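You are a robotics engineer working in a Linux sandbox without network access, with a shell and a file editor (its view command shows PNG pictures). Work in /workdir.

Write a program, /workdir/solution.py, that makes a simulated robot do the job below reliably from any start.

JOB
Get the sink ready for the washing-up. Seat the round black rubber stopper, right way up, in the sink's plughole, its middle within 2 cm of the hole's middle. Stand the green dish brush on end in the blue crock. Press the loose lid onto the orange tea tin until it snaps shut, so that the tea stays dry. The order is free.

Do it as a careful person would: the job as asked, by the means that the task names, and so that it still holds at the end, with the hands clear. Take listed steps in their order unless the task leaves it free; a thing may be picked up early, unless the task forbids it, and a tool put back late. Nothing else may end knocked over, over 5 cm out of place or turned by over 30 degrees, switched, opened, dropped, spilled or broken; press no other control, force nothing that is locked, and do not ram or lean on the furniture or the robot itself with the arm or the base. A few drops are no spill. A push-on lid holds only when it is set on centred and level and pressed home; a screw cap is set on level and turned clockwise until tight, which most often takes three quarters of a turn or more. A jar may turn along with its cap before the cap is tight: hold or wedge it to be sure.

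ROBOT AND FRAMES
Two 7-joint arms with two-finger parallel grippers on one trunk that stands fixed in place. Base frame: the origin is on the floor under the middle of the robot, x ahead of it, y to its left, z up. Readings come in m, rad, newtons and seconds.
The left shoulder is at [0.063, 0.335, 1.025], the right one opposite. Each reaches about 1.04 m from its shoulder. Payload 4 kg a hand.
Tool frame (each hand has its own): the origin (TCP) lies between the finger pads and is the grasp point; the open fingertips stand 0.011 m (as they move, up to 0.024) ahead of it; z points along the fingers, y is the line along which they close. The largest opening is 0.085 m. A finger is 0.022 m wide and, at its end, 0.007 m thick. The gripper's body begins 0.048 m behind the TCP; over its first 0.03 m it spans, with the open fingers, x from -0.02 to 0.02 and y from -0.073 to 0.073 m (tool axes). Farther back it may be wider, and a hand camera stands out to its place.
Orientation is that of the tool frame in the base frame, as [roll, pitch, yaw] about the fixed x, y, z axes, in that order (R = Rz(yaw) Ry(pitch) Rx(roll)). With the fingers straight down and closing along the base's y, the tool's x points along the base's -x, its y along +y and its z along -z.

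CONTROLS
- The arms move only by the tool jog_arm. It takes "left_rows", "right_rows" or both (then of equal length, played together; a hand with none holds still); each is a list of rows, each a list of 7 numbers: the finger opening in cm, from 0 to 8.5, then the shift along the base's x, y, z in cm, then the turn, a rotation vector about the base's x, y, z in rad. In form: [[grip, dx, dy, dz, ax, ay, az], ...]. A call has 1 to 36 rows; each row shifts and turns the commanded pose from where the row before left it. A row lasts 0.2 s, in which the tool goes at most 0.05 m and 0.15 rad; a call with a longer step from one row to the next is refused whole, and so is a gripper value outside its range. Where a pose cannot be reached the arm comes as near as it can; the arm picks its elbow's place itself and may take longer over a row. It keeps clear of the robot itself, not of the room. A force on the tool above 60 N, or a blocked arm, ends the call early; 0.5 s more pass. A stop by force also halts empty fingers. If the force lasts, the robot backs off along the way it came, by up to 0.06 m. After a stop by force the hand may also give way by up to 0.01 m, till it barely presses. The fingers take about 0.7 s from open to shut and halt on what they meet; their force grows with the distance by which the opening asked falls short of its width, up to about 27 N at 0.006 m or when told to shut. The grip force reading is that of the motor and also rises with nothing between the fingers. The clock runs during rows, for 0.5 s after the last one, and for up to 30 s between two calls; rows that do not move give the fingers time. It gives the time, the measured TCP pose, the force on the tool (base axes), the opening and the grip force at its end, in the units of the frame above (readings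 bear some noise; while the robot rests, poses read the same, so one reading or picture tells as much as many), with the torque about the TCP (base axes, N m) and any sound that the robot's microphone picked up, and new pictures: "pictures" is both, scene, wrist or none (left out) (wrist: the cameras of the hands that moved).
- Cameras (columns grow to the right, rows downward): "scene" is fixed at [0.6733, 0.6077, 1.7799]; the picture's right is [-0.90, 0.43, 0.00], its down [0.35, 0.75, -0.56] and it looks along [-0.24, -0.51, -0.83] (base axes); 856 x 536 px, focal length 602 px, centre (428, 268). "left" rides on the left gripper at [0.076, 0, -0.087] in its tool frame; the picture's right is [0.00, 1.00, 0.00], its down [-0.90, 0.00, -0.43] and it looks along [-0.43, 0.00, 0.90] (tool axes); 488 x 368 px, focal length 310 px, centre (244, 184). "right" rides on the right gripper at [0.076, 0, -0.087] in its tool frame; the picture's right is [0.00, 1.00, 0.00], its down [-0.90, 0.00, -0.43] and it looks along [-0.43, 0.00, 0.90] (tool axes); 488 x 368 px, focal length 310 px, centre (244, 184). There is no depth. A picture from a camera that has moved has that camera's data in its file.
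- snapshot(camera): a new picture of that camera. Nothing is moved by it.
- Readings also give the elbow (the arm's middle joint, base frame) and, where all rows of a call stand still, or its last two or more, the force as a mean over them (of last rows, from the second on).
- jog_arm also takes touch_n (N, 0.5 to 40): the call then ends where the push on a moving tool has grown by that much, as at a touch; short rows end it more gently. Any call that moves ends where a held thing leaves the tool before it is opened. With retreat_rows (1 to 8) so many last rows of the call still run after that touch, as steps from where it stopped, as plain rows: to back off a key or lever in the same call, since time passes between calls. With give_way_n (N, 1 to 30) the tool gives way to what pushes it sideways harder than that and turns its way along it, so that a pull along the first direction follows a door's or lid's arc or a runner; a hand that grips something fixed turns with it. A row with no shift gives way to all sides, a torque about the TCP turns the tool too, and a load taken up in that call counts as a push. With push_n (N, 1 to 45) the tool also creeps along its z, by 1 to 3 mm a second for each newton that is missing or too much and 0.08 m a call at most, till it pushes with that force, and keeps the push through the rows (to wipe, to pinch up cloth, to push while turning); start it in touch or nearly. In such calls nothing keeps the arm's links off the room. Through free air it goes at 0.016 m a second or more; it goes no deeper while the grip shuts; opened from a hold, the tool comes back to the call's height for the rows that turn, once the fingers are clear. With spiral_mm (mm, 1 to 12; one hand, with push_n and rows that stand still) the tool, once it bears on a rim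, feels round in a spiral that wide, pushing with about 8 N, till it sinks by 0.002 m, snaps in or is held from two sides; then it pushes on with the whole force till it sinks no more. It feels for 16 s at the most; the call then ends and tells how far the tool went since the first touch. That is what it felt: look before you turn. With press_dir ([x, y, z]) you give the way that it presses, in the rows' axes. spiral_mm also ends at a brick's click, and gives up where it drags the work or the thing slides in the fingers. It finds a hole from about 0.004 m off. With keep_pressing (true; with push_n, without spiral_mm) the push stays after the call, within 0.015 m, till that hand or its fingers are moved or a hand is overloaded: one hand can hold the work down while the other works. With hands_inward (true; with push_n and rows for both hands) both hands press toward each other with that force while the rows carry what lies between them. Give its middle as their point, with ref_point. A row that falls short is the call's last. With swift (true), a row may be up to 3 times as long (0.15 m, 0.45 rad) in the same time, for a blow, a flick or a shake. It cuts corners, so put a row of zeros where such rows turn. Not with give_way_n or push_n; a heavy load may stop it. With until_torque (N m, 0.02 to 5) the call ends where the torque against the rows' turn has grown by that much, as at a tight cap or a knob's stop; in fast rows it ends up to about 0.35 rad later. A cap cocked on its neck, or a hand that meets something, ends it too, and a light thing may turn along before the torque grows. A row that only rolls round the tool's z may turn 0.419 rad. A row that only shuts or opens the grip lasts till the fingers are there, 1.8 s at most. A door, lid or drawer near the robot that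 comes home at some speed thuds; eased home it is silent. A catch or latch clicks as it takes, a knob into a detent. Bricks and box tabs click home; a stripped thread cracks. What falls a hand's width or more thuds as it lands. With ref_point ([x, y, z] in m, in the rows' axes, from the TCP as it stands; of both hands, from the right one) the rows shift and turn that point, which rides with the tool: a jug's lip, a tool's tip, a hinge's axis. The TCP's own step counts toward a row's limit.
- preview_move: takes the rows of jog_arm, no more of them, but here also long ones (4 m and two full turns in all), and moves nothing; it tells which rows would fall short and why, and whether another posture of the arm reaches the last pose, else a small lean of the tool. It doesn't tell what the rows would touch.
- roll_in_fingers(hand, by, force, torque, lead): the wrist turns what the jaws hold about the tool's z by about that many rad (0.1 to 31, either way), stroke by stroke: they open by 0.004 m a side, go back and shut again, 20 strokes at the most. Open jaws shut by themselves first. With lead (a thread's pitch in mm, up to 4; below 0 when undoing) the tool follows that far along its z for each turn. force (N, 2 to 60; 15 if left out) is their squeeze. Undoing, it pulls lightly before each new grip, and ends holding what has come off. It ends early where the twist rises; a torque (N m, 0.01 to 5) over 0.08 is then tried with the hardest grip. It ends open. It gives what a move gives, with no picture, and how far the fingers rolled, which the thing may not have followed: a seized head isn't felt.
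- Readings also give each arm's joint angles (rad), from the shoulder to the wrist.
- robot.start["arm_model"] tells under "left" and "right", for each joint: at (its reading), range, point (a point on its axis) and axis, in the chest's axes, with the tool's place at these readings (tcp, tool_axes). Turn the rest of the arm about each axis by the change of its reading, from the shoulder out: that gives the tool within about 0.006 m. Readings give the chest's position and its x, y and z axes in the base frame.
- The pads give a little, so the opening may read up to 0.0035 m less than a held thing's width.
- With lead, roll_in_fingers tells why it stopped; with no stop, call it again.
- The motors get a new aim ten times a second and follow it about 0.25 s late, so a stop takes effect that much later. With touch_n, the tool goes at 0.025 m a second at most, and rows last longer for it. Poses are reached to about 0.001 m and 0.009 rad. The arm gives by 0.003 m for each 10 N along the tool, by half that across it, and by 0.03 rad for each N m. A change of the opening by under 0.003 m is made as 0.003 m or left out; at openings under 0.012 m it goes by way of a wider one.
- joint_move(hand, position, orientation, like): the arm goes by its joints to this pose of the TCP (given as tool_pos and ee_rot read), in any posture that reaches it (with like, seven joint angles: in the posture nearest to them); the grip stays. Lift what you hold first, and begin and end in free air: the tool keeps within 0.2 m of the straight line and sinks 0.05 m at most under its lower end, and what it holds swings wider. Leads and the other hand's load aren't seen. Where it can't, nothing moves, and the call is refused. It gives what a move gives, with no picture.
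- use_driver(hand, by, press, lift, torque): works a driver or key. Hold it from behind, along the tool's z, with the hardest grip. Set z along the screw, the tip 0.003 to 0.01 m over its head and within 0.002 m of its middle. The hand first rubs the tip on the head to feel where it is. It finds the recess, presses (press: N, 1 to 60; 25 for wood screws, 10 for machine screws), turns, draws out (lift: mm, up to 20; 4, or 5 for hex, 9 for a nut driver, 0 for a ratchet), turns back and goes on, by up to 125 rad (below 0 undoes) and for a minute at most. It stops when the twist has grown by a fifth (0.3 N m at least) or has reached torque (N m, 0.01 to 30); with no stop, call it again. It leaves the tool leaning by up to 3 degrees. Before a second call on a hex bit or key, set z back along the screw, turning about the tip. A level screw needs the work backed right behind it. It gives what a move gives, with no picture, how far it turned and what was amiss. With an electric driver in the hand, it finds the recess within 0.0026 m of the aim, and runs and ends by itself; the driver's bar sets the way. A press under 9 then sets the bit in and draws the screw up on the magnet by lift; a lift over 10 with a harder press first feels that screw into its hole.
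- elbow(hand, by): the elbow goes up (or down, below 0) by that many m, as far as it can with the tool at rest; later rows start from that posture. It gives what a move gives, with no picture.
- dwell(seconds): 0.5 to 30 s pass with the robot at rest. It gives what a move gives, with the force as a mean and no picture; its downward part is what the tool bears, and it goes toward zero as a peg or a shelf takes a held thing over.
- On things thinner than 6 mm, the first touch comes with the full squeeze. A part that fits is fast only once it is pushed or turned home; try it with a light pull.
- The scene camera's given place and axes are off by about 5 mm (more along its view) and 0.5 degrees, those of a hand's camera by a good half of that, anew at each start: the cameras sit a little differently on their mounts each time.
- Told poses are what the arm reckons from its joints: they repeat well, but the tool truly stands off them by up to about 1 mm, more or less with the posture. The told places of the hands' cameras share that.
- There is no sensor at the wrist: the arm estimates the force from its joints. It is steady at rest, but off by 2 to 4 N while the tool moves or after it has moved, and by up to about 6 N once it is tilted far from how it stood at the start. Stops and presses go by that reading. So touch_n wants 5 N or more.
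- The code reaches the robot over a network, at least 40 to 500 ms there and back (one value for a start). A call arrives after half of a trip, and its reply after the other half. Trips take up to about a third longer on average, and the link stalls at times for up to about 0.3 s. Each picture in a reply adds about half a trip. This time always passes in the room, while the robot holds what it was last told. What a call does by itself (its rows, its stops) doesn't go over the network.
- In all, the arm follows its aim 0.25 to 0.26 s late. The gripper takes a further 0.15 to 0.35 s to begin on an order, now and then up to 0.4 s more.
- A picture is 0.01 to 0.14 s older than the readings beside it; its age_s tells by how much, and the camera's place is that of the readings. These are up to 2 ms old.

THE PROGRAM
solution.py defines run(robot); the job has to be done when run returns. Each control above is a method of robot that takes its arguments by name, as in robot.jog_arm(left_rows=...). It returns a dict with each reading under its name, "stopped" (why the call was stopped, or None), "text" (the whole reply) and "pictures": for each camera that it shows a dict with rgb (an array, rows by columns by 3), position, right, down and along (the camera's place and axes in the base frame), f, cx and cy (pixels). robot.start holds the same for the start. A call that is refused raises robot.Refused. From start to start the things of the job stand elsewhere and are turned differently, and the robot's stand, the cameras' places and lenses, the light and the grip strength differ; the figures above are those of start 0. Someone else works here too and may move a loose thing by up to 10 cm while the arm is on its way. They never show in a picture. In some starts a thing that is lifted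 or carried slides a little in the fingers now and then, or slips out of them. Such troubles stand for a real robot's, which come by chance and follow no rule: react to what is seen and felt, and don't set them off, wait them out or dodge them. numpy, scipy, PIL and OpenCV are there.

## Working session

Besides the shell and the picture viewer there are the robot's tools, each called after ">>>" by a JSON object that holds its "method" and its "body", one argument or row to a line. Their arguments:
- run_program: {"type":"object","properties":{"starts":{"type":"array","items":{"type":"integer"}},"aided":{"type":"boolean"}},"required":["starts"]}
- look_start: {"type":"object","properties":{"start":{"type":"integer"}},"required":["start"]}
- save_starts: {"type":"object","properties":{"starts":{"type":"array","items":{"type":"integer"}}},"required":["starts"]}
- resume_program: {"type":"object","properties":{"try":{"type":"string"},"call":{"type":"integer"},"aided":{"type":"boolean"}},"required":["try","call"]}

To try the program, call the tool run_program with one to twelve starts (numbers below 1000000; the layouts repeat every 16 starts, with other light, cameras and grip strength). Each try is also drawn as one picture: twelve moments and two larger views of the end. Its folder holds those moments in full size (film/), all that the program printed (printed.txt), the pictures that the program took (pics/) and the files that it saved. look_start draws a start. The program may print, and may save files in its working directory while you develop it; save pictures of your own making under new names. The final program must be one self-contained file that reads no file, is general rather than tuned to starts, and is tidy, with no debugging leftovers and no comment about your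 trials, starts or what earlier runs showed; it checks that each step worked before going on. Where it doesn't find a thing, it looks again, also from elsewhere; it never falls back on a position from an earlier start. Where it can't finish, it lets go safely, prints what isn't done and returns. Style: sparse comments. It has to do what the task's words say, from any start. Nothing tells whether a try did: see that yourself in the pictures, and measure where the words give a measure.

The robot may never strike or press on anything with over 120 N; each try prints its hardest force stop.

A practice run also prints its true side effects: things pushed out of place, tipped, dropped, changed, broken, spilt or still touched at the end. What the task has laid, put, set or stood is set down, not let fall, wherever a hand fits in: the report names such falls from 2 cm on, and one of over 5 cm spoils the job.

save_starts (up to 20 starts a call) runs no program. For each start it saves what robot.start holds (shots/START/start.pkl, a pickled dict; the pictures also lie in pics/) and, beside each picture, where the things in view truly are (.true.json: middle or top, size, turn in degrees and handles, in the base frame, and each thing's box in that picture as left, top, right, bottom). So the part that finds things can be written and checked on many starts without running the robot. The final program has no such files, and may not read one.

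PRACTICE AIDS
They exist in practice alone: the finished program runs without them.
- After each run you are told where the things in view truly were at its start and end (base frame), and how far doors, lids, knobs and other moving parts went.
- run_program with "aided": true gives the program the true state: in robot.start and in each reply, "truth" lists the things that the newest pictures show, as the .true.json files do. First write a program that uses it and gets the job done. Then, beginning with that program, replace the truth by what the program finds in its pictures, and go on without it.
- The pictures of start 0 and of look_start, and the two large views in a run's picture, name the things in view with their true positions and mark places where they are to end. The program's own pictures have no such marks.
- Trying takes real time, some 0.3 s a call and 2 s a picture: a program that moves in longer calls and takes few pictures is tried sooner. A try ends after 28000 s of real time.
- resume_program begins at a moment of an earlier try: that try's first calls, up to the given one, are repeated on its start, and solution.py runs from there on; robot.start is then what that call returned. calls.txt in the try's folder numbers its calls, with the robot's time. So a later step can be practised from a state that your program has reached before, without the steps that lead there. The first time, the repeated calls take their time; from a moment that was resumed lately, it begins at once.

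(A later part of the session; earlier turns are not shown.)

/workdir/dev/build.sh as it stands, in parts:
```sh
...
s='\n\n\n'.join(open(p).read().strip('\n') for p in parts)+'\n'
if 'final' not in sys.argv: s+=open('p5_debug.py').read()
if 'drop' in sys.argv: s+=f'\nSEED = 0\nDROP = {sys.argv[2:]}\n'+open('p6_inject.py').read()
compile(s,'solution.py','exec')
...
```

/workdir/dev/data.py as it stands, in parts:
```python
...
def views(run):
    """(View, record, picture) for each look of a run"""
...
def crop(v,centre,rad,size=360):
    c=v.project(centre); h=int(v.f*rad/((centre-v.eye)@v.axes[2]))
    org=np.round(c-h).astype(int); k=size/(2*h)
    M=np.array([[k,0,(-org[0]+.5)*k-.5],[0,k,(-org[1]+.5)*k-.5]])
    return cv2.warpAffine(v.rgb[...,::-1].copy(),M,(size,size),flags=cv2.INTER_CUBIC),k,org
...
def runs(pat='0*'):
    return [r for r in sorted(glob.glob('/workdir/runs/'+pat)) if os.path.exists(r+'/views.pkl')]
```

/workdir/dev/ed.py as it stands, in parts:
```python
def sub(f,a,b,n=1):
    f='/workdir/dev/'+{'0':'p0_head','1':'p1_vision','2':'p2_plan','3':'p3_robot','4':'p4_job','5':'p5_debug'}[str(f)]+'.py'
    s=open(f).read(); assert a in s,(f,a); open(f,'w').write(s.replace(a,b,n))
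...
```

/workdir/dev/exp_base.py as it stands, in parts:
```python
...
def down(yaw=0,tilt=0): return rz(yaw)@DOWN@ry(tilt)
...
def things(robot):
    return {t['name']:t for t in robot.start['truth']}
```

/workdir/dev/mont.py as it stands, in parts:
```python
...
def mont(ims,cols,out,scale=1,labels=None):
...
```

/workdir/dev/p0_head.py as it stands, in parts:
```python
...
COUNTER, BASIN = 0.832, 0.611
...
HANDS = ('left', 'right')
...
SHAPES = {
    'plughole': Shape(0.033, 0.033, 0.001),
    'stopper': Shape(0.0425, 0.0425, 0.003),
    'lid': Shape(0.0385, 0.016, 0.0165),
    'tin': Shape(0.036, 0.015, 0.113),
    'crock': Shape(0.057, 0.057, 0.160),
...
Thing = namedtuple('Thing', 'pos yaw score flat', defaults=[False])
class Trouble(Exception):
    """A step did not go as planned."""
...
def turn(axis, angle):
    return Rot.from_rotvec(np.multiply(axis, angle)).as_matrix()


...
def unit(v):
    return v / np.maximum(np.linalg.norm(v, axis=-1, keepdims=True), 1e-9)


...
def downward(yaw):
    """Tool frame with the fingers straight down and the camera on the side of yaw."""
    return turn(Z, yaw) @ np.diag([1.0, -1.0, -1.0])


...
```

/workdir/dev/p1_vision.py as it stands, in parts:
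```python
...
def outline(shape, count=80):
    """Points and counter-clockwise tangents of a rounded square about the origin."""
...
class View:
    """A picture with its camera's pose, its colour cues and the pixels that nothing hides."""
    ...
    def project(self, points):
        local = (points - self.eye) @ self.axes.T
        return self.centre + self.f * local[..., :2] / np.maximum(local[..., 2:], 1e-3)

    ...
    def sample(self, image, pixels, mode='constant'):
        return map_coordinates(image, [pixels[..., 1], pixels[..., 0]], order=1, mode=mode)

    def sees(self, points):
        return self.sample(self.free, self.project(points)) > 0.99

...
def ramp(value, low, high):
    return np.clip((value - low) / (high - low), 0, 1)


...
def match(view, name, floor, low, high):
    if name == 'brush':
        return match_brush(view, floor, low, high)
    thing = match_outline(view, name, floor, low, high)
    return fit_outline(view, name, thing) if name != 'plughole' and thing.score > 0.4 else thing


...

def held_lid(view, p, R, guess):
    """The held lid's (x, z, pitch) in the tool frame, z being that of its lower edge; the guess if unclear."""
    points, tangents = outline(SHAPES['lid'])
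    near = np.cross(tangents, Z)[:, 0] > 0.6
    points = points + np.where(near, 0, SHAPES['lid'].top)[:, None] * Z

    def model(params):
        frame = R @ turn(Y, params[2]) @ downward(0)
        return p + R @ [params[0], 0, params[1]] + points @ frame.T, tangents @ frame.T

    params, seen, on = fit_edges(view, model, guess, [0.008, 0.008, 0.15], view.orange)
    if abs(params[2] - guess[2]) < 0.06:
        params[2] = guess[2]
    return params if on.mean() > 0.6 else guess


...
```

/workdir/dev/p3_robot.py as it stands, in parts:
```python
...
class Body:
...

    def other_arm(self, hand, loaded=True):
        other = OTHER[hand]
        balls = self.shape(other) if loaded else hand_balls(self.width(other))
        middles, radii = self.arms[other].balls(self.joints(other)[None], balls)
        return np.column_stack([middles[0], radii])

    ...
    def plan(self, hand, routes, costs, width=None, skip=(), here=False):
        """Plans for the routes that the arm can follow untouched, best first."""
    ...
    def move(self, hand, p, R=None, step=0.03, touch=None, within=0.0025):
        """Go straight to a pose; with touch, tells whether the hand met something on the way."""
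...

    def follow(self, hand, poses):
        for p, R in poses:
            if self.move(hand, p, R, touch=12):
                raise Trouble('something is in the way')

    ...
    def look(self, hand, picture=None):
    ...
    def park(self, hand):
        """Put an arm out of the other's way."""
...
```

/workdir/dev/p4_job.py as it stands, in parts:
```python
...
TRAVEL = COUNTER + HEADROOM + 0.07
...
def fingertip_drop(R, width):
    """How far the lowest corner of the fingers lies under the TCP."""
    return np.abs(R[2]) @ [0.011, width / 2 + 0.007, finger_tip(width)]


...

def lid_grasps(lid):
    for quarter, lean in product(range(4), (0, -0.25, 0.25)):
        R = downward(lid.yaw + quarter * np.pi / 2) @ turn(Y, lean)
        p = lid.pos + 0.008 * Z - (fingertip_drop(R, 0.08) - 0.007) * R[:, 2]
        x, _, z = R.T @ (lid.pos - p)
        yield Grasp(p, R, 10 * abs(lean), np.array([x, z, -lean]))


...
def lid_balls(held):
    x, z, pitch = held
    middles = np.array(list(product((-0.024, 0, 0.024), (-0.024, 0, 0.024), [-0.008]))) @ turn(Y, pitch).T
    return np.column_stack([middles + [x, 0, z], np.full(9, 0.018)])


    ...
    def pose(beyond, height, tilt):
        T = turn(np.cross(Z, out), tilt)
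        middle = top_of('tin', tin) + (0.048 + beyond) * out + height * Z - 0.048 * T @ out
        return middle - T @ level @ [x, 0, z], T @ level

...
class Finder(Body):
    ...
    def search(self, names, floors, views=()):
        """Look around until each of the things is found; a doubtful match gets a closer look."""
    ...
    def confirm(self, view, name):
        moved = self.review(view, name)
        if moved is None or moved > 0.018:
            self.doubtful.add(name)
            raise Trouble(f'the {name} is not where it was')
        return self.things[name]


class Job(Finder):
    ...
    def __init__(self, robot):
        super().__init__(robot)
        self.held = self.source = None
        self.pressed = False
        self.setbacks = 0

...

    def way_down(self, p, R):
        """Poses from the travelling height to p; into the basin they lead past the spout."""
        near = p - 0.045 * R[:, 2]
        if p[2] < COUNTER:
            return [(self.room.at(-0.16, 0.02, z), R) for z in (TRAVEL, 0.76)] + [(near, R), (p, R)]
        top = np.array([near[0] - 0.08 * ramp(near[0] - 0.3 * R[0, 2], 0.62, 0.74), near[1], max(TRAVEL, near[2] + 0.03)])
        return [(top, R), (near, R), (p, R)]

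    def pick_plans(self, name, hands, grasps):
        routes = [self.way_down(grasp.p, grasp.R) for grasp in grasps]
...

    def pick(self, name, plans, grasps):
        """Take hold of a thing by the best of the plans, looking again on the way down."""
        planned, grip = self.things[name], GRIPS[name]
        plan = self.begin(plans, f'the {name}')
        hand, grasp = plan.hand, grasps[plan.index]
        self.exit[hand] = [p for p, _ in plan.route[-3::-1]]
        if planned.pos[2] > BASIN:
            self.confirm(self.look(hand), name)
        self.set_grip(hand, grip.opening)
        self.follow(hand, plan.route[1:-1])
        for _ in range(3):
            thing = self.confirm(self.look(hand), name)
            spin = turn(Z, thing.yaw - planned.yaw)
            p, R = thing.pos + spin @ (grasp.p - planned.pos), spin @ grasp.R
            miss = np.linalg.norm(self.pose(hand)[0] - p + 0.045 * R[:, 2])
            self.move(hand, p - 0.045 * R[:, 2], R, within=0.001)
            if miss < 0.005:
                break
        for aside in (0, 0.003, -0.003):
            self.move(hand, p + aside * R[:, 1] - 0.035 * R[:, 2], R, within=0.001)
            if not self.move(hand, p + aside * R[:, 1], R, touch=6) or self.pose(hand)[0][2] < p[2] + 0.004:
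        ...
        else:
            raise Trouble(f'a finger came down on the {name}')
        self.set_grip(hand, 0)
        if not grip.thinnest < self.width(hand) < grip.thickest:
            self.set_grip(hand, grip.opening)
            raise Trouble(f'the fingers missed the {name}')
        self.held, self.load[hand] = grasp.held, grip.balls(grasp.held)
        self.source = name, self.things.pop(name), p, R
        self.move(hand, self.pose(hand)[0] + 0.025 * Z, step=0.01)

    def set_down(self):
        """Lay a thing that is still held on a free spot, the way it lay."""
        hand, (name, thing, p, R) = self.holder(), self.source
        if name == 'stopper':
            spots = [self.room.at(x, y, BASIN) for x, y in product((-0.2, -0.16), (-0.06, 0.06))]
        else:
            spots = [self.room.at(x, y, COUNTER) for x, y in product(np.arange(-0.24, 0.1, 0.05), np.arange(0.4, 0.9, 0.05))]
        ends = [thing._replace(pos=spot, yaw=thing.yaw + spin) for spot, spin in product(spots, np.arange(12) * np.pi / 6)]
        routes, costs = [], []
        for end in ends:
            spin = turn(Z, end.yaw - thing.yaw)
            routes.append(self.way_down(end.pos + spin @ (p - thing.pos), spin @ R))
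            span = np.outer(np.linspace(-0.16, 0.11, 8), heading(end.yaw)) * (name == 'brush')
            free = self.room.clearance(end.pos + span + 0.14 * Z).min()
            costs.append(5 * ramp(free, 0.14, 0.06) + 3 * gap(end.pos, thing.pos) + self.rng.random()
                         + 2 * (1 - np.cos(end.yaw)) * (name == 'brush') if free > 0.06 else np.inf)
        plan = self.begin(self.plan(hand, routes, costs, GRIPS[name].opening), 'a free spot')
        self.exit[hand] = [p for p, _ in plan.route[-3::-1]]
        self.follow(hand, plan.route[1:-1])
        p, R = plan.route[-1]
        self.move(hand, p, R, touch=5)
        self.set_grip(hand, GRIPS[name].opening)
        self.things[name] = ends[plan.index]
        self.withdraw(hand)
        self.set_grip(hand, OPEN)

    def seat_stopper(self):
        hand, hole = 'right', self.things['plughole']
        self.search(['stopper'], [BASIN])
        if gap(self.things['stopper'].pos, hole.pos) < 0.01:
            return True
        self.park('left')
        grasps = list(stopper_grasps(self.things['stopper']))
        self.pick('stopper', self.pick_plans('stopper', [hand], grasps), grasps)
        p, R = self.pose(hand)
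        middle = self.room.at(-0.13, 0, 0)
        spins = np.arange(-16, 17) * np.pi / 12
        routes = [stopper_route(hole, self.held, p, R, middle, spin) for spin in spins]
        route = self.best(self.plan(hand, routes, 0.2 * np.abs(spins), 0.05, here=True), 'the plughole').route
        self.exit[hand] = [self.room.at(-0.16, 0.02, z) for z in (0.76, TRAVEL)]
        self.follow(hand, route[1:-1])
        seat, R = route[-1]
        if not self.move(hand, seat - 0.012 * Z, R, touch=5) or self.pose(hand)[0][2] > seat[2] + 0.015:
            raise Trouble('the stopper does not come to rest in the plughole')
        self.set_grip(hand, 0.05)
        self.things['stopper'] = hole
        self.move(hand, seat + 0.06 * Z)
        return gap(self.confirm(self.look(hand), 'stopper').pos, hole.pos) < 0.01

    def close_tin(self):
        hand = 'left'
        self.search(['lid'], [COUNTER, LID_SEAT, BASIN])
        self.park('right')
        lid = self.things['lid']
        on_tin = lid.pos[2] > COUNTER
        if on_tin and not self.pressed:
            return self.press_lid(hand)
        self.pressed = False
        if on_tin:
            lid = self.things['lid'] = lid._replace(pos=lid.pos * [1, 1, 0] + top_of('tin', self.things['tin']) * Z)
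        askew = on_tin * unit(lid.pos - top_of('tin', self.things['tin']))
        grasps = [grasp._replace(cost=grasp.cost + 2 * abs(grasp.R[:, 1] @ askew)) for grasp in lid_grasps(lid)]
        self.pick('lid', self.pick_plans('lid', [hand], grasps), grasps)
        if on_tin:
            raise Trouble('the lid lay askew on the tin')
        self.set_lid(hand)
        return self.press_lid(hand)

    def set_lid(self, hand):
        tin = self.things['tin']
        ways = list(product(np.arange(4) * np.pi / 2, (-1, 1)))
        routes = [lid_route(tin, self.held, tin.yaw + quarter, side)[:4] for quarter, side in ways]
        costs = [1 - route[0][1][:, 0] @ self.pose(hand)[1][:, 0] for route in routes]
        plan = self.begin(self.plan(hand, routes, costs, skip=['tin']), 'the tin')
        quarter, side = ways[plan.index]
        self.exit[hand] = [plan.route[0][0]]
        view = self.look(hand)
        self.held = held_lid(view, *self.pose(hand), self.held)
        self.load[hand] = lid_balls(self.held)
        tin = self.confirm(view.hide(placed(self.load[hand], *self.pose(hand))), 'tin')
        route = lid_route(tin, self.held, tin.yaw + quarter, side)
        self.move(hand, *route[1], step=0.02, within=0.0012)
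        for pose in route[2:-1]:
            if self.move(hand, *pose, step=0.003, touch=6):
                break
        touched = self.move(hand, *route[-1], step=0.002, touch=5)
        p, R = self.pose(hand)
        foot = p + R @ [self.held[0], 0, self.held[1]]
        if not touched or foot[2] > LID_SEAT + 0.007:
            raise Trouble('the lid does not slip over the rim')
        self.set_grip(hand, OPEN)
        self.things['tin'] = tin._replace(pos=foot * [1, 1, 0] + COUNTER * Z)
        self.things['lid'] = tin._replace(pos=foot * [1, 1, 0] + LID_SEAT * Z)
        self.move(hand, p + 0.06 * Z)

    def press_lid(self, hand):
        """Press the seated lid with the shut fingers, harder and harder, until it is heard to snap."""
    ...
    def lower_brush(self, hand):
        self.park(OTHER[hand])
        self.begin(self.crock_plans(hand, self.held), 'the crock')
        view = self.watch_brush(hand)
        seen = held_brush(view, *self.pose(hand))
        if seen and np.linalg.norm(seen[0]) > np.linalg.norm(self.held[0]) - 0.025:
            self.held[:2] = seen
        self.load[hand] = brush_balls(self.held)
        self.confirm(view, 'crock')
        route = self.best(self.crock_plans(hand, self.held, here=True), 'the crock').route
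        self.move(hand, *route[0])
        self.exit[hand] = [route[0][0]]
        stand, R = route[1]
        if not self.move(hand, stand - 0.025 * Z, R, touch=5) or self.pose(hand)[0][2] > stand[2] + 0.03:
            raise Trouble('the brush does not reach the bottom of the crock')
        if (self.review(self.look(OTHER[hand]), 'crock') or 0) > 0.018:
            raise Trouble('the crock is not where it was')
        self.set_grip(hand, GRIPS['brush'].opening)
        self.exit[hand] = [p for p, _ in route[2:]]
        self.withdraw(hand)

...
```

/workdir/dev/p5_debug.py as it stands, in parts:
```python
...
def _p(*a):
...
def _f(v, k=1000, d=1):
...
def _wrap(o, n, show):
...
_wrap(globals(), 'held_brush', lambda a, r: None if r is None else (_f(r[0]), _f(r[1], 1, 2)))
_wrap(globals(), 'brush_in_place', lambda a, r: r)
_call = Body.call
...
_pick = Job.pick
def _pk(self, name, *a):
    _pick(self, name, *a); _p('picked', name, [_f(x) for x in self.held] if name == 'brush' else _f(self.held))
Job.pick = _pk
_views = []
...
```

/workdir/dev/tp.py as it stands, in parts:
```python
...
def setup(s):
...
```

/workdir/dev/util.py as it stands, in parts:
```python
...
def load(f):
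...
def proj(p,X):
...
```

```bash
cd /workdir && cat dev/data.py dev/lib.py dev/mont.py dev/tp.py; ls runs/016_start74/pics | head -60
```

```text
from lib import *
import glob,pickle,json,os
from util import load
def views(run):
    """(View, record, picture) for each look of a run"""
    recs=pickle.load(open(run+'/views.pkl','rb'))
    fs=[f for f in sorted(glob.glob(run+'/pics/*.png')) if 'scene' not in f]
    out=[]
    for r,f in zip(recs,fs):
        pic=load(f); v=View(pic); assert np.linalg.norm(v.eye-r['eye'])<.02,(f,v.eye,r['eye'])
        v.told=v.eye; v.eye=r['eye']; v.free=np.unpackbits(r['free'])[:v.free.size].reshape(v.free.shape).astype(np.float32)
        v.rgb=pic['rgb']; v.file=f; v.rec=r; v.pic=pic
        out.append(v)
    return out
def draw(im,v,pts,col,k,org,r=1):
    for u in (v.project(pts)-org+.5)*k-.5:
        if np.abs(u).max()<1e4: cv2.circle(im,(int(round(u[0]*16)),int(round(u[1]*16))),r*16,col,-1,cv2.LINE_AA,4)
def crop(v,centre,rad,size=360):
    c=v.project(centre); h=int(v.f*rad/((centre-v.eye)@v.axes[2]))
    org=np.round(c-h).astype(int); k=size/(2*h)
    M=np.array([[k,0,(-org[0]+.5)*k-.5],[0,k,(-org[1]+.5)*k-.5]])
    return cv2.warpAffine(v.rgb[...,::-1].copy(),M,(size,size),flags=cv2.INTER_CUBIC),k,org
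def recal(V):
    for h in HANDS:
        W=[v for v in V if v.rec['hand']==h]
        E=sum((camera_errors(View(v.pic),*v.rec['pose']) for v in [v for v in W if v.rec['width']>.0845][:4]),[])
        for v in W: v.eye=v.told+v.rec['pose'][1]@np.median(E,0)
    return V
def runs(pat='0*'):
    return [r for r in sorted(glob.glob('/workdir/runs/'+pat)) if os.path.exists(r+'/views.pkl')]
import sys; sys.path.insert(0,'/workdir/dev')
src='\n'.join(open(f'/workdir/dev/{n}').read() for n in ('p0_head.py','p1_vision.py','p2_plan.py','p3_robot.py','p4_job.py'))
exec(compile(src,'sol','exec'))
from truth import truth,start
from mont import mont
N={'plughole':"sink's plughole",'stopper':'rubber sink stopper','lid':'lid','tin':'tea tin','crock':'utensil crock','brush':'dish brush'}
class Fake:
    class Refused(Exception): pass
    def __init__(s,st): s.start=st
import sys,cv2,numpy as np,glob
def mont(ims,cols,out,scale=1,labels=None):
    h=max(i.shape[0] for i in ims);w=max(i.shape[1] for i in ims)
    rows=(len(ims)+cols-1)//cols
    M=np.zeros((rows*h,cols*w,3),np.uint8)
    for k,i in enumerate(ims):
        i=i.copy()
        if labels: cv2.putText(i,labels[k],(3,14),0,0.5,(0,255,255),1)
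        M[k//cols*h:k//cols*h+i.shape[0],k%cols*w:k%cols*w+i.shape[1]]=i
    if scale!=1: M=cv2.resize(M,None,fx=scale,fy=scale,interpolation=cv2.INTER_CUBIC if scale>1 else cv2.INTER_AREA)
    cv2.imwrite(out,M)
if __name__=='__main__':
    cols=int(sys.argv[1]);scale=float(sys.argv[2]);fs=sys.argv[3:]
    mont([cv2.imread(f) for f in fs],cols,'/workdir/view/m.png',scale,[f.split('/')[-3][-8:]+'/'+f.split('/')[-1][:-4] for f in fs])
from lib import *
import time
def setup(s):
    S=start(s);T=truth(s); hole=np.array(T["sink's plughole"]['top'])
    T.setdefault('lid',{'centre':hole+[-.159,.707,0],'yaw':0})
    j=Job(Fake(S))
    for n in N:
        t=T[N[n]]; c=np.array(t.get('centre',t.get('top')),float); c[2]=BASIN if n in('plughole','stopper') else COUNTER
        j.things[n]=Thing(c,np.radians(t['yaw']),1)
    def swing(hand,goal):
        p,R,_,_=j.arms[hand].forward(goal[None]); j.now=dict(j.now)
        j.now[hand+'_joint angles']=goal; j.now[hand+'_tool_pos']=p[0]; j.now[hand+'_ee_rot']=Rot.from_matrix(R[0]).as_euler('xyz')
    j.swing=swing
    return j
if __name__=='__main__':
  for s in map(int,sys.argv[1:]):
    j=setup(s); t0=time.time()
    for h in HANDS: j.park(h)
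    t1=time.time()
    g=list(stopper_grasps(j.things['stopper'])); P=j.pick_plans('stopper',['right'],g)
    out=f'{s} park {t1-t0:.1f} stop {len(P)} {P[0].cost if P else 0:.1f} {time.time()-t1:.1f}s';t1=time.time()
    g=list(lid_grasps(j.things['lid'])); P=j.pick_plans('lid',['left'],g)
    out+=f' | lid {len(P)} {P[0].cost if P else 0:.1f} {time.time()-t1:.1f}s';t1=time.time()
    tin=j.things['tin']; routes=[lid_route(tin,g[0].held,tin.yaw+q*np.pi/2,sd)[:4] for q in range(4) for sd in(-1,1)]
    P=j.plan('left',routes,np.zeros(8),skip=['tin','lid'])
    out+=f' | tin {len(P)} {P[0].cost if P else 0:.1f}';t1=time.time()
    del j.things['lid']
    g=list(brush_grasps(j.things['brush'])); P=sorted(j.pick_plans('brush',HANDS,g),key=lambda p:p.cost)
    out+=f' | brush {len(g)} {len(P)} {time.time()-t1:.1f}s';t1=time.time()
    if P:
        G=g[P[0].index]; C=j.crock_plans(P[0].hand,G.held)
        out+=f' {P[0].hand} {P[0].cost:.1f} z{G.R[:,2].round(2)} tip{G.held[0].round(3)} crock {len(C)} {C[0].cost if C else 0:.1f} {time.time()-t1:.1f}s'
    print(out,flush=True)
000_left.json
000_left.png
000_right.json
000_right.png
000_scene.json
000_scene.png
003_right.json
003_right.png
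007_left.json
007_left.png
011_right.json
011_right.png
024_right.json
024_right.png
048_right.json
048_right.png
055_right.json
055_right.png
072_right.json
072_right.png
080_left.json
080_left.png
085_left.json
085_left.png
088_left.json
088_left.png
098_left.json
098_left.png
108_left.json
108_left.png
112_left.json
112_left.png
114_left.json
114_left.png
117_left.json
117_left.png
128_left.json
128_left.png
149_left.json
149_left.png
154_left.json
154_left.png
157_left.json
157_left.png
166_left.json
166_left.png
185_left.json
185_left.png
189_left.json
189_left.png
191_left.json
191_left.png
202_left.json
202_left.png
211_left.json
211_left.png
215_left.json
215_left.png
230_left.json
230_left.png
```

```bash
cd /workdir/dev && cat > tf.py <<'E'
from data import *
ims=[];lab=[]
for r in runs('016*'):
    n={0:0,1:0}
    for v in views(r):
        t=v.rec['truth'].get('lid')
        if not t or v.rec['held'] is not None or abs(t['centre'][2]-.841)>.006: continue
        c=np.array(t['centre']); d=np.linalg.norm(c-v.eye)
        if d>.45 or not v.sees(np.array([c])).all(): continue
        k=int(t['tilt']>90)
        if n[k]>=(3 if r[-2:] in('74','76','77') else 0): continue
        n[k]+=1
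        ims.append(crop(v,c,.07,260)[0]); lab.append(f'{r[-2:]} t{t["tilt"]} d{d:.2f}')
mont(ims,6,'/workdir/view/m.png',1,lab); print(len(ims))
E
timeout 300 python3 tf.py
```

```text
18
```

View /workdir/view/m.png

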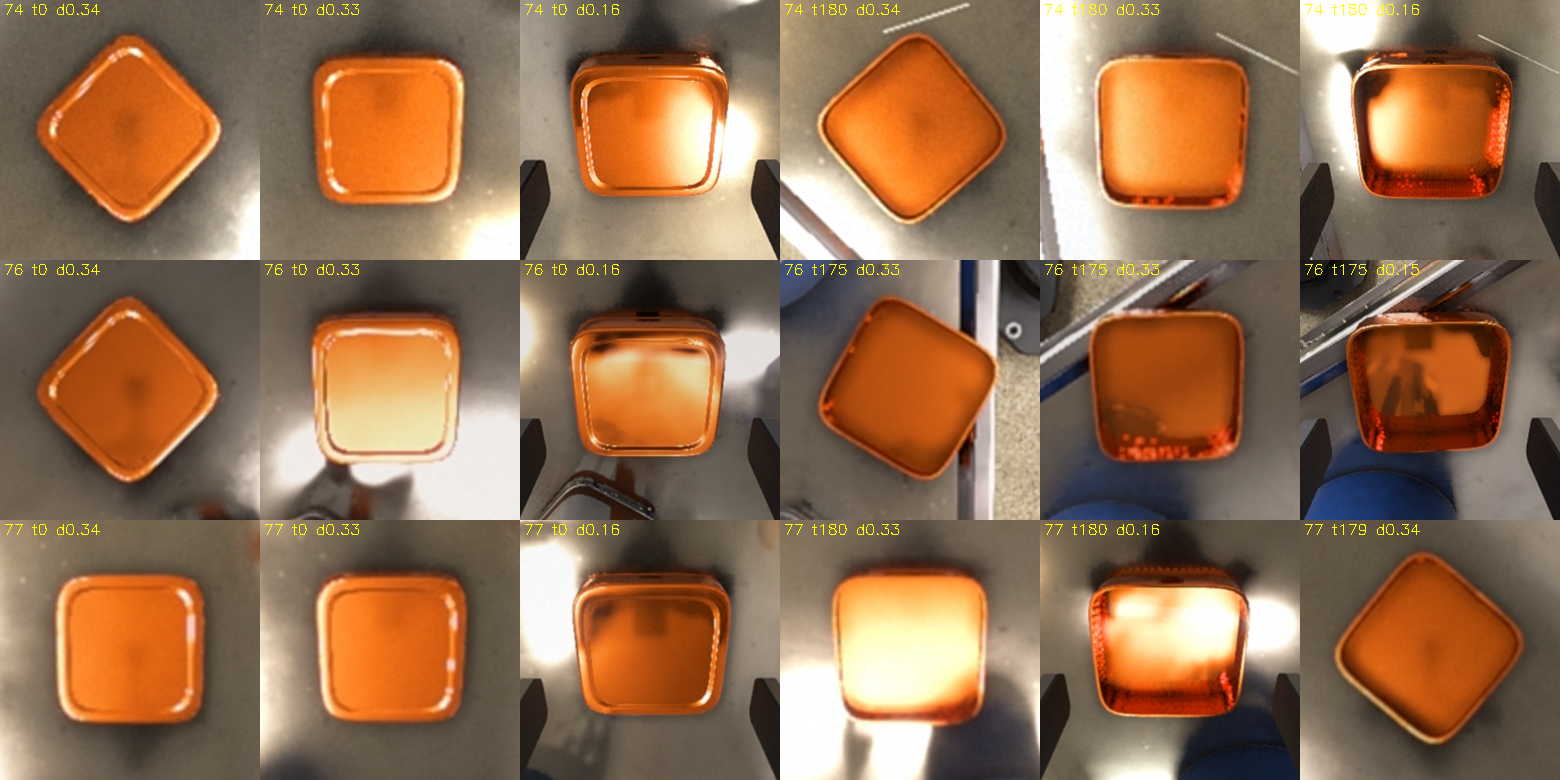

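```bash
cd /workdir/dev && cat > tf2.py <<'E'
from data import *
def shade(view, lid):
    points, tangents = (a @ turn(Z, lid.yaw).T for a in outline(SHAPES['lid']))
    wall = lid.pos + 0.97 * points + 0.008 * Z
    far = (unit(view.eye - wall) * np.cross(Z, tangents)).sum(1) > 0.2
    far &= view.sees(wall)
    if far.sum()<5: return None
    a, b = (view.sample(view.log[..., 1], view.project(w[far])) for w in (wall, lid.pos + 0.7 * points))
    return np.median(b - a), far.sum()
R={}
for r in runs('01[2-6]*'):
    try: V=views(r)
    except Exception as e: continue
    for v in V:
        t=v.rec['truth'].get('lid')
        if not t or v.rec['held'] is not None or abs(t['centre'][2]-.841)>.006: continue
        c=np.array(t['centre']); d=np.linalg.norm(c-v.eye)
        if d>.45 or not v.sees(np.array([c])).all(): continue
        th=match(v,'lid',COUNTER,c[:2]-.05,c[:2]+.05)
        if th.score<.62: continue
        s=shade(v,th)
        if s: R.setdefault((t['tilt']>90,d<.22),[]).append(round(float(s[0]),2))
for k,x in sorted(R.items()): print(k,len(x),sorted(x) if len(x)<45 else (sorted(x)[:4],sorted(x)[-12:]))
E
timeout 550 python3 tf2.py
```

```text
(False, np.False_) 42 [-0.41, -0.13, -0.08, -0.08, -0.07, -0.06, -0.05, -0.05, -0.05, -0.05, -0.05, -0.04, -0.03, -0.02, -0.02, -0.0, 0.01, 0.01, 0.03, 0.05, 0.06, 0.06, 0.07, 0.07, 0.09, 0.1, 0.11, 0.11, 0.12, 0.13, 0.14, 0.14, 0.15, 0.15, 0.15, 0.15, 0.17, 0.2, 0.23, 0.23, 0.29, 0.32]
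(False, np.True_) 37 [-0.11, -0.11, -0.1, -0.08, -0.07, -0.06, -0.04, -0.02, -0.01, -0.01, -0.0, 0.02, 0.03, 0.03, 0.04, 0.05, 0.05, 0.09, 0.1, 0.12, 0.12, 0.12, 0.13, 0.14, 0.15, 0.15, 0.17, 0.17, 0.18, 0.19, 0.21, 0.24, 0.26, 0.3, 0.32, 0.4, 0.43]
(True, np.False_) 27 [-0.16, 0.25, 0.45, 0.49, 0.49, 0.55, 0.56, 0.59, 0.68, 0.68, 0.74, 0.75, 0.76, 0.81, 0.84, 0.84, 0.85, 0.86, 0.88, 0.88, 0.91, 0.91, 0.98, 0.98, 0.99, 1.06, 1.36]
(True, np.True_) 25 [0.14, 0.43, 0.51, 0.59, 0.6, 0.61, 0.65, 0.7, 0.74, 0.82, 0.84, 0.88, 0.93, 0.93, 0.96, 1.04, 1.05, 1.19, 1.21, 1.22, 1.28, 1.31, 1.31, 1.42, 1.53]
```

```bash
cd /workdir/dev && cat > tf2.py <<'E'
from data import *
import pickle,os
D=[]
for r in runs('01[2-6]*')+runs('00[89]*')+runs('01[01]*'):
    try: V=views(r)
    except Exception as e: continue
    for v in V:
        t=v.rec['truth'].get('lid')
        if not t or v.rec.get('held') is not None or abs(t['centre'][2]-.841)>.006: continue
        c=np.array(t['centre']); d=np.linalg.norm(c-v.eye)
        if d>.22 or not v.sees(np.array([c])).all(): continue
        th=match(v,'lid',COUNTER,c[:2]-.05,c[:2]+.05)
        if th.score<.62: continue
        D.append((t['tilt']>90,v.pic,v.eye-v.told,tuple(th),r[-11:]))
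pickle.dump(D,open('/tmp/flip.pkl','wb')); print(len(D))
E
timeout 550 python3 tf2.py
cat > tf3.py <<'E'
from data import *
D=pickle.load(open('/tmp/flip.pkl','rb'))
F={}
for up,pic,sh,th,r in D:
    view=View(pic,sh); lid=Thing(*th)
    points, tangents = (a @ turn(Z, lid.yaw).T for a in outline(SHAPES['lid']))
    far = (unit(view.eye - lid.pos - points) * np.cross(Z, tangents)).sum(1) > 0.3
    P=points[far]
    wall=view.project(lid.pos+.97*P[:,None]+np.array([.003,.005,.007,.009,.011])[:,None]*Z)
    mid=view.project(lid.pos+np.array([.7,.5])[:,None]*P[:,None])
    red=view.log[...,0]-view.log[...,1]
    f=dict(red=np.median(view.sample(red,wall)),dred=np.median(view.sample(red,wall))-np.median(view.sample(red,mid)),
      dg=np.median(view.sample(view.log[...,1],mid))-np.median(view.sample(view.log[...,1],wall)),
      g=np.median(view.sample(view.log[...,1],wall)),
      orange=np.median(view.sample(view.orange,wall)),
      gb=np.median(view.sample(view.log[...,1]-view.log[...,2],wall)))
    # bead: mean radial profile ripple
    prof=view.sample(view.light,view.project(lid.pos+np.linspace(.7,.95,14)[:,None]*points[:,None]+.0165*Z))
    f['bead']=np.median(np.abs(np.diff(prof,2,axis=1)).max(1))
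    for k,x in f.items(): F.setdefault(k,{}).setdefault(up,[]).append(round(float(x),2))
for k,d in F.items():
    for up,x in d.items(): x=sorted(x); print(k,up,len(x),x[:5],x[len(x)//2],x[-5:])
E
timeout 200 python3 tf3.py
```

```text
97
red False 72 [0.41, 0.44, 0.54, 0.57, 0.59] 0.69 [0.76, 0.77, 0.77, 0.78, 0.79]
red True 25 [1.06, 1.08, 1.09, 1.15, 1.16] 1.23 [1.27, 1.28, 1.28, 1.29, 1.3]
dred False 72 [-0.03, -0.02, -0.02, -0.02, -0.02] -0.0 [0.15, 0.18, 0.2, 0.24, 0.41]
dred True 25 [0.37, 0.4, 0.41, 0.42, 0.43] 0.54 [1.08, 1.09, 1.14, 1.17, 1.2]
dg False 72 [-0.06, -0.05, -0.05, -0.05, -0.05] 0.08 [0.22, 0.26, 0.29, 0.32, 0.51]
dg True 25 [0.43, 0.62, 0.65, 0.66, 0.73] 1.1 [1.64, 1.69, 1.83, 1.97, 2.02]
g False 72 [4.25, 4.27, 4.29, 4.31, 4.34] 4.66 [4.88, 4.92, 4.95, 5.08, 5.11]
g True 25 [3.48, 3.48, 3.51, 3.52, 3.52] 3.66 [3.79, 3.83, 3.84, 3.98, 4.15]
orange False 72 [0.34, 0.36, 0.42, 0.44, 0.45] 0.51 [0.54, 0.55, 0.55, 0.55, 0.55]
orange True 25 [0.6, 0.61, 0.61, 0.61, 0.61] 0.62 [0.64, 0.64, 0.64, 0.64, 0.64]
gb False 72 [0.56, 0.67, 0.7, 0.83, 0.84] 1.04 [1.14, 1.14, 1.16, 1.18, 1.19]
gb True 25 [0.64, 0.72, 0.73, 0.73, 0.74] 0.84 [0.95, 0.96, 0.99, 1.03, 1.04]
bead False 72 [0.17, 0.17, 0.18, 0.18, 0.18] 0.35 [0.51, 0.52, 0.52, 0.54, 0.65]
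bead True 25 [0.08, 0.12, 0.14, 0.15, 0.15] 0.18 [0.22, 0.23, 0.23, 0.25, 0.27]
```

```bash
cd /workdir && sed -n 222,262p runs/016_start43/log.txt | cut -c1-260; cd dev; cat > t43.py <<'E'
from data import *
V=views('/workdir/runs/016_start43')
ims=[];lab=[]
for v in V:
    if v.rec['call'] in (244,247,248,268,269) or v.rec['call']>268:
        ims.append(v.rgb[...,::-1].copy()); lab.append(str(v.rec['call']))
mont(ims[:6],3,'/workdir/view/m.png',1,lab)
E
timeout 100 python3 t43.py
```

```text
[268] held_brush ([-63.2, 0.0, 186.8], [-0.36, -0.0, 0.93]) 0.0s
[268]   match crock 0.832 0.9 [0.383, 0.147] ([-2.9, 0.5], '')
[268] plan ('left', 15, 15, (1.06)) 0.0s
[269]    T dish brush [0.383, 0.14, 1.141] 94.0 98
[270]    T dish brush [0.383, 0.14, 0.995] 97.0 98
[270]    stop jog_arm stopped in row 6 (left hand): the force on the tool changed by as much None [0.3834, 0.1458, 1.0852] [1.0, 1.6, -3.1]
[270] stand_brush TROUBLE the brush does not reach the bottom of the crock
[272]    T dish brush [0.383, 0.14, 1.025] 97.0 98
[273]    T dish brush [0.382, 0.141, 1.14] 97.0 98
[274] plan ('left', 840, 0, None) 0.9s
[274] begin TROUBLE no free way to a free spot
[274] set_down TROUBLE no free way to a free spot
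[276] plan ('left', 840, 0, None) 0.9s
[276] begin TROUBLE no free way to a free spot
[276] set_down TROUBLE no free way to a free spot
[278] plan ('left', 840, 0, None) 1.0s
[278] begin TROUBLE no free way to a free spot
[278] set_down TROUBLE no free way to a free spot
[280] plan ('left', 840, 0, None) 0.9s
[280] begin TROUBLE no free way to a free spot
[280] set_down TROUBLE no free way to a free spot
[282] plan ('left', 840, 0, None) 0.9s
[282] begin TROUBLE no free way to a free spot
[282] set_down TROUBLE no free way to a free spot
[284] plan ('left', 840, 0, None) 1.0s
[284] begin TROUBLE no free way to a free spot
[284] set_down TROUBLE no free way to a free spot
[286] plan ('left', 840, 0, None) 1.0s
[286] begin TROUBLE no free way to a free spot
[286] set_down TROUBLE no free way to a free spot
[288] plan ('left', 840, 0, None) 1.0s
[288] begin TROUBLE no free way to a free spot
[288] set_down TROUBLE no free way to a free spot
[291]    T dish brush [0.387, 0.351, 1.145] 111.0 109
[292]    T dish brush [0.282, 0.519, 1.163] 136.0 119
[292] begin ('a resting place', 'left', (1.11), [0.3, 0.5, 1.25], [0.0, 0.0, -1.0], [-0.3, 0.0, -0.3, -0.0, -0.0, -0.0, 0.0]) 0.0s
[299] begin ('a resting place', 'right', (0.98), [0.3, -0.5, 1.25], [0.0, 0.0, -1.0], '') 8.0s
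```

View /workdir/view/m.png

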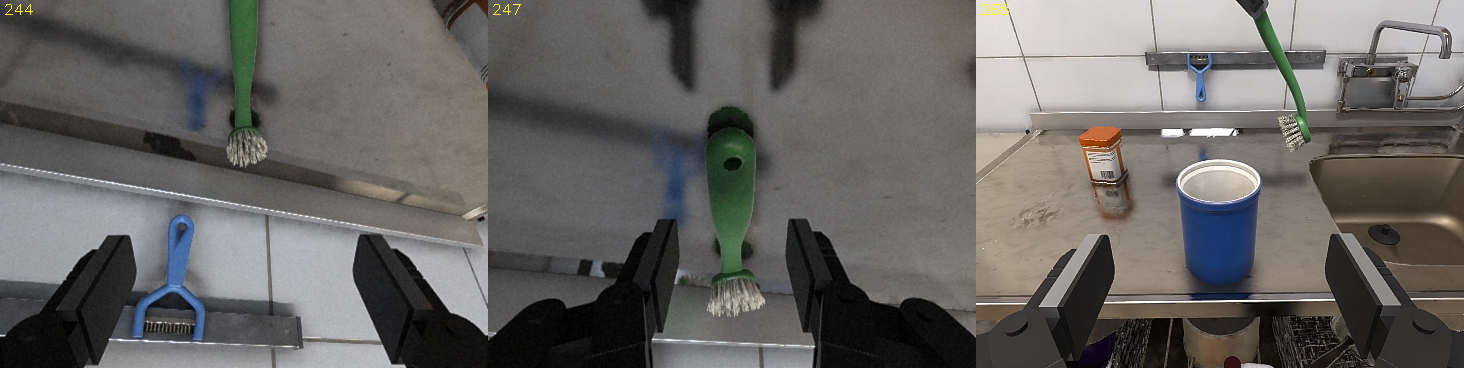

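```bash
cd /workdir && sed -n 1,3p runs/016_start43/calls.txt | cut -c1-300; grep -n -E "^ *(26[89]|27[01])\b" runs/016_start43/calls.txt | cut -c1-600
```

```text
1 2.5 s joint_move
2 4.4 s joint_move
3 4.5 s snapshot
268:268 555.3 s jog_arm
269:269 556.5 s jog_arm
270:270 557.9 s jog_arm
271:271 560.4 s jog_arm
```

```bash
cd /workdir/dev && cat ed.py && cp p?_*.py old/ && cat > /tmp/e.py <<'E'
import sys; sys.path.insert(0,'/workdir/dev')
from ed import *
sub('p1_vision.py','''def held_lid(view, p, R, guess):''','''def lid_inverted(view, lid):
    """Whether a close view shows the deep red inside of the lid's skirt."""
    points, tangents = (a @ turn(Z, lid.yaw).T for a in outline(SHAPES['lid']))
    far = (unit(view.eye - lid.pos - points) * np.cross(Z, tangents)).sum(1) > 0.3
    skirt = view.project(lid.pos + 0.97 * points[far, None] + np.outer(np.linspace(0.003, 0.011, 5), Z))
    return far.any() and np.median(view.sample(view.log[..., 0] - view.log[..., 1], skirt)) > 0.93


def held_lid(view, p, R, guess):''')
sub('p3_robot.py','''    def follow(self, hand, poses):''','''    def lower(self, hand, p, R, beyond):
        """Sink until something bears the load, and tell how far above p; an early touch is tried again."""
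        for _ in range(3):
            if not self.move(hand, p - beyond * Z, R, touch=5):
                return np.inf
            if self.pose(hand)[0][2] < p[2] + 0.01:
                break
        return self.pose(hand)[0][2] - p[2]

    def follow(self, hand, poses):''')
sub('p3_robot.py','''    def other_arm(self, hand, loaded=True):''','''    def overhang(self, hand, R):
        """How far the load reaches under the TCP, with the tool in this frame."""
        return np.max(self.load[hand][:, 3] - self.load[hand][:, :3] @ R[2])

    def other_arm(self, hand, loaded=True):''')
P='p4_job.py'
sub(P,'''def lid_grasps(lid):
    for quarter, lean in product(range(4), (0, -0.25, 0.25)):
        R = downward(lid.yaw + quarter * np.pi / 2) @ turn(Y, lean)
        p = lid.pos + 0.008 * Z - (fingertip_drop(R, 0.08) - 0.007) * R[:, 2]''','''def lid_grasps(lid, leans):
    for quarter, lean in product(range(4), leans):
        R = downward(lid.yaw + quarter * np.pi / 2) @ turn(Y, lean)
        p = lid.pos + 0.008 * Z - (fingertip_drop(R, 0.08) - 0.007) / np.cos(lean) * R[:, 2]''')
sub(P,'''        self.pressed = False
        self.setbacks = 0''','''        self.pressed = self.inverted = False
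        self.setbacks = 0''')
sub(P,'''    def way_down(self, p, R):''','''    def way_down(self, p, R, height=TRAVEL):''')
sub(P,'''for z in (TRAVEL, 0.76)] + [(near, R), (p, R)]
        top = np.array([near[0] - 0.08 * ramp(near[0] - 0.3 * R[0, 2], 0.62, 0.74), near[1], max(TRAVEL, near[2] + 0.03)])
        return [(top, R), (near, R), (p, R)]''','''for z in (height, 0.76)] + [(near, R), (p, R)]
        inward = 0.08 * ramp(near[0] - 0.3 * R[0, 2], 0.62, 0.74)
        return [(np.array([near[0] - inward, near[1], max(height, near[2] + 0.03)]), R), (near, R), (p, R)]''')
sub(P,'''looking again on the way down."""''','''looking again on the way down; gives the last view."""''')
sub(P,'''            thing = self.confirm(self.look(hand), name)
            spin''','''            view = self.look(hand)
            thing = self.confirm(view, name)
            spin''')
sub(P,'''        self.move(hand, self.pose(hand)[0] + 0.025 * Z, step=0.01)
''','''        self.move(hand, self.pose(hand)[0] + 0.025 * Z, step=0.01)
        return view
''')
sub(P,'''        routes, costs = [], []
        for end in ends:''','''        height = TRAVEL + max(self.overhang(hand, R) - 0.05, 0)
        routes, costs = [], []
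        for end in ends:''')
sub(P,'''spin @ (p - thing.pos), spin @ R))''','''spin @ (p - thing.pos), spin @ R, height))''')
sub(P,'''        p, R = plan.route[-1]
        self.move(hand, p, R, touch=5)
''','''        self.lower(hand, *plan.route[-1], 0)
''')
sub(P,'''        if not self.move(hand, seat - 0.012 * Z, R, touch=5) or self.pose(hand)[0][2] > seat[2] + 0.015:''','''        if self.lower(hand, seat, R, 0.012) > 0.015:''')
sub(P,'''        stand, R = route[1]
        if not self.move(hand, stand - 0.025 * Z, R, touch=5) or self.pose(hand)[0][2] > stand[2] + 0.03:''','''        if self.lower(hand, *route[1], 0.025) > 0.03:''')
sub(P,'''        lid = self.things['lid']
        on_tin =''','''        if self.inverted:
            self.turn_lid_over(hand)
            self.search(['lid'], [COUNTER])
        lid = self.things['lid']
        on_tin =''')
sub(P,'''        grasps = [grasp._replace(cost=grasp.cost + 2 * abs(grasp.R[:, 1] @ askew)) for grasp in lid_grasps(lid)]
        self.pick('lid', self.pick_plans('lid', [hand], grasps), grasps)
        if on_tin:
            raise Trouble('the lid lay askew on the tin')
        self.set_lid(hand)
        return self.press_lid(hand)
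''','''        grasps = [grasp._replace(cost=grasp.cost + 2 * abs(grasp.R[:, 1] @ askew))
                  for grasp in lid_grasps(lid, (0, -0.25, 0.25))]
        view = self.pick('lid', self.pick_plans('lid', [hand], grasps), grasps)
        self.inverted = lid_inverted(view, self.source[1])
        if on_tin or self.inverted:
            raise Trouble('the lid lay askew or upside down')
        self.set_lid(hand)
        return self.press_lid(hand)

    def turn_lid_over(self, hand):
        """Take the lid with the hand leaning one way, and lean it the other way so that it tips off its edge."""
        self.inverted = False
        grasps = list(lid_grasps(self.things['lid'], (1.0, 1.05, 1.1)))
        self.pick('lid', self.pick_plans('lid', [hand], grasps), grasps)
        name, lid, _, R = self.source
        R = R @ turn(Y, -2.0)
        self.source = name, lid, lid.pos + self.overhang(hand, R) * Z, R
        self.set_down()
''')
sub('p5_debug.py',"    _pick(self, name, *a); _p(","    v = _pick(self, name, *a); _p(")
sub('p5_debug.py',"else _f(self.held))\n","else _f(self.held)); return v\n")
sub('p5_debug.py',"_wrap(globals(), 'brush_in_place'","_wrap(globals(), 'lid_inverted', lambda a, r: r)\n_wrap(Job, 'lower', lambda a, r: round(r, 4))\n_wrap(globals(), 'brush_in_place'")
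E
python3 /tmp/e.py && cat > tfl.py <<'E'
from tp import *
rng=np.random.default_rng(0)
for s in range(0,16):
    j=setup(s)
    for h in HANDS: j.park(h)
    out=f'{s}'
    for lean in (.95,1.0,1.05,1.1):
        g=list(lid_grasps(j.things['lid'],[lean])); P=j.pick_plans('lid',['left'],g)
        out+=f' | {lean} {len(P)} {P[0].cost-10*lean if P else 0:.1f}'
    g=list(lid_grasps(j.things['lid'],[1.0])); G=g[0]; lid=j.things.pop('lid')
    j.load['left']=lid_balls(G.held)
    for rot in (-1.9,-2.0,-2.1):
        R=G.R@turn(Y,rot); j.source='lid',lid,lid.pos+j.overhang('left',R)*Z,R
        class Stop(Exception): pass
        def begin(plans,what):
            global out
            out+=f' || {rot} h{j.overhang("left",R):.3f} {len(plans)} {plans[0].cost if plans else 0:.1f}'; raise Stop
        j.begin=begin
        try: j.set_down()
        except Stop: pass
    print(out,flush=True)
E
timeout 500 python3 tfl.py
```

```text
def sub(f,a,b,n=1):
    f='/workdir/dev/'+{'0':'p0_head','1':'p1_vision','2':'p2_plan','3':'p3_robot','4':'p4_job','5':'p5_debug'}[str(f)]+'.py'
    s=open(f).read(); assert a in s,(f,a); open(f,'w').write(s.replace(a,b,n))
def cut(f,a,b,new):
    f='/workdir/dev/'+{'0':'p0_head','1':'p1_vision','2':'p2_plan','3':'p3_robot','4':'p4_job','5':'p5_debug'}[str(f)]+'.py'
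    s=open(f).read(); i=s.index(a); j=s.index(b,i+1) if b else len(s); open(f,'w').write(s[:i]+new+s[j:])Traceback (most recent call last):
  File "/tmp/e.py", line 3, in <module>
    sub('p1_vision.py','''def held_lid(view, p, R, guess):''','''def lid_inverted(view, lid):
    ~~~^^^^^^^^^^^^^^^^^^^^^^^^^^^^^^^^^^^^^^^^^^^^^^^^^^^^^^^^^^^^^^^^^^^^^^^^^^^^^^^^^^^^^^
        """Whether a close view shows the deep red inside of the lid's skirt."""
        ^^^^^^^^^^^^^^^^^^^^^^^^^^^^^^^^^^^^^^^^^^^^^^^^^^^^^^^^^^^^^^^^^^^^^^^^
    ...<5 lines>...
    
    
    def held_lid(view, p, R, guess):''')
    ^^^^^^^^^^^^^^^^^^^^^^^^^^^^^^^^^^^^
  File "/workdir/dev/ed.py", line 2, in sub
    f='/workdir/dev/'+{'0':'p0_head','1':'p1_vision','2':'p2_plan','3':'p3_robot','4':'p4_job','5':'p5_debug'}[str(f)]+'.py'
                      ~~~~~~~~~~~~~~~~~~~~~~~~~~~~~~~~~~~~~~~~~~~~~~~~~~~~~~~~~~~~~~~~~~~~~~~~~~~~~~~~~~~~~~~~^^^^^^^^
KeyError: 'p1_vision.py'
python3.13: can't open file '/workdir/dev/tfl.py': [Errno 2] No such file or directory
```

```bash
cd /workdir/dev && cat > ed.py <<'E'
def path(f):
    f=str(f); f=f[1] if f[0]=='p' else f
    return '/workdir/dev/'+{'0':'p0_head','1':'p1_vision','2':'p2_plan','3':'p3_robot','4':'p4_job','5':'p5_debug','6':'p6_inject'}[f]+'.py'
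def sub(f,a,b,n=1):
    f=path(f); s=open(f).read(); assert a in s,(f,a); open(f,'w').write(s.replace(a,b,n))
def cut(f,a,b,new):
    f=path(f); s=open(f).read(); i=s.index(a); j=s.index(b,i+1) if b else len(s); open(f,'w').write(s[:i]+new+s[j:])
E
python3 /tmp/e.py && cat > tfl.py <<'E'
from tp import *
rng=np.random.default_rng(0)
for s in range(0,16):
    j=setup(s)
    for h in HANDS: j.park(h)
    out=f'{s}'
    for lean in (.95,1.0,1.05,1.1):
        g=list(lid_grasps(j.things['lid'],[lean])); P=j.pick_plans('lid',['left'],g)
        out+=f' | {lean} {len(P)} {P[0].cost-10*lean if P else 0:.1f}'
    g=list(lid_grasps(j.things['lid'],[1.0])); G=g[0]; lid=j.things.pop('lid')
    j.load['left']=lid_balls(G.held)
    for rot in (-1.9,-2.0,-2.1):
        R=G.R@turn(Y,rot); j.source='lid',lid,lid.pos+j.overhang('left',R)*Z,R
        class Stop(Exception): pass
        def begin(plans,what):
            global out
            out+=f' || {rot} h{j.overhang("left",R):.3f} {len(plans)} {plans[0].cost if plans else 0:.1f}'; raise Stop
        j.begin=begin
        try: j.set_down()
        except Stop: pass
    print(out,flush=True)
E
timeout 500 python3 tfl.py
```

```text
0 | 0.95 4 1.1 | 1.0 4 1.2 | 1.05 3 1.7 | 1.1 3 1.9 || -1.9 h0.052 583 0.9 || -2.0 h0.049 539 2.7 || -2.1 h0.047 0 0.0
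1 | 0.95 11 1.1 | 1.0 9 1.1 | 1.05 12 1.3 | 1.1 8 2.2 || -1.9 h0.052 394 1.1 || -2.0 h0.049 380 2.5 || -2.1 h0.047 0 0.0
2 | 0.95 2 1.3 | 1.0 3 1.4 | 1.05 1 2.7 | 1.1 0 0.0 || -1.9 h0.052 602 1.4 || -2.0 h0.049 516 2.8 || -2.1 h0.047 0 0.0
3 | 0.95 4 1.0 | 1.0 2 1.1 | 1.05 4 1.3 | 1.1 5 1.8 || -1.9 h0.052 582 1.3 || -2.0 h0.049 533 2.7 || -2.1 h0.047 0 0.0
4 | 0.95 4 1.0 | 1.0 4 0.8 | 1.05 3 1.6 | 1.1 6 1.6 || -1.9 h0.052 469 0.9 || -2.0 h0.049 414 2.6 || -2.1 h0.047 0 0.0
5 | 0.95 4 1.0 | 1.0 5 1.0 | 1.05 5 1.3 | 1.1 5 1.6 || -1.9 h0.052 515 1.0 || -2.0 h0.049 466 2.5 || -2.1 h0.047 0 0.0
6 | 0.95 10 1.0 | 1.0 8 1.1 | 1.05 13 1.3 | 1.1 9 2.2 || -1.9 h0.052 539 1.2 || -2.0 h0.049 489 2.7 || -2.1 h0.047 0 0.0
7 | 0.95 4 1.0 | 1.0 5 1.0 | 1.05 5 1.3 | 1.1 5 1.6 || -1.9 h0.052 427 0.9 || -2.0 h0.049 353 2.4 || -2.1 h0.047 0 0.0
8 | 0.95 7 1.0 | 1.0 8 1.0 | 1.05 6 1.3 | 1.1 4 2.3 || -1.9 h0.052 473 1.0 || -2.0 h0.049 479 2.4 || -2.1 h0.047 0 0.0
9 | 0.95 4 1.0 | 1.0 5 1.1 | 1.05 3 1.7 | 1.1 2 2.4 || -1.9 h0.052 628 1.0 || -2.0 h0.049 588 2.8 || -2.1 h0.047 0 0.0
10 | 0.95 4 1.0 | 1.0 4 0.8 | 1.05 5 1.0 | 1.1 5 1.5 || -1.9 h0.052 629 1.2 || -2.0 h0.049 610 2.5 || -2.1 h0.047 0 0.0
11 | 0.95 11 1.0 | 1.0 11 1.1 | 1.05 7 1.3 | 1.1 10 1.7 || -1.9 h0.052 660 1.4 || -2.0 h0.049 607 2.5 || -2.1 h0.047 0 0.0
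12 | 0.95 0 0.0 | 1.0 0 0.0 | 1.05 0 0.0 | 1.1 0 0.0 || -1.9 h0.052 866 1.2 || -2.0 h0.049 772 2.6 || -2.1 h0.047 0 0.0
13 | 0.95 0 0.0 | 1.0 0 0.0 | 1.05 0 0.0 | 1.1 0 0.0 || -1.9 h0.052 693 1.5 || -2.0 h0.049 636 2.7 || -2.1 h0.047 0 0.0
14 | 0.95 8 1.0 | 1.0 4 1.1 | 1.05 4 1.9 | 1.1 10 1.8 || -1.9 h0.052 657 1.0 || -2.0 h0.049 644 2.6 || -2.1 h0.047 0 0.0
15 | 0.95 0 0.0 | 1.0 0 0.0 | 1.05 0 0.0 | 1.1 0 0.0 || -1.9 h0.052 515 1.6 || -2.0 h0.049 418 2.9 || -2.1 h0.047 0 0.0
```

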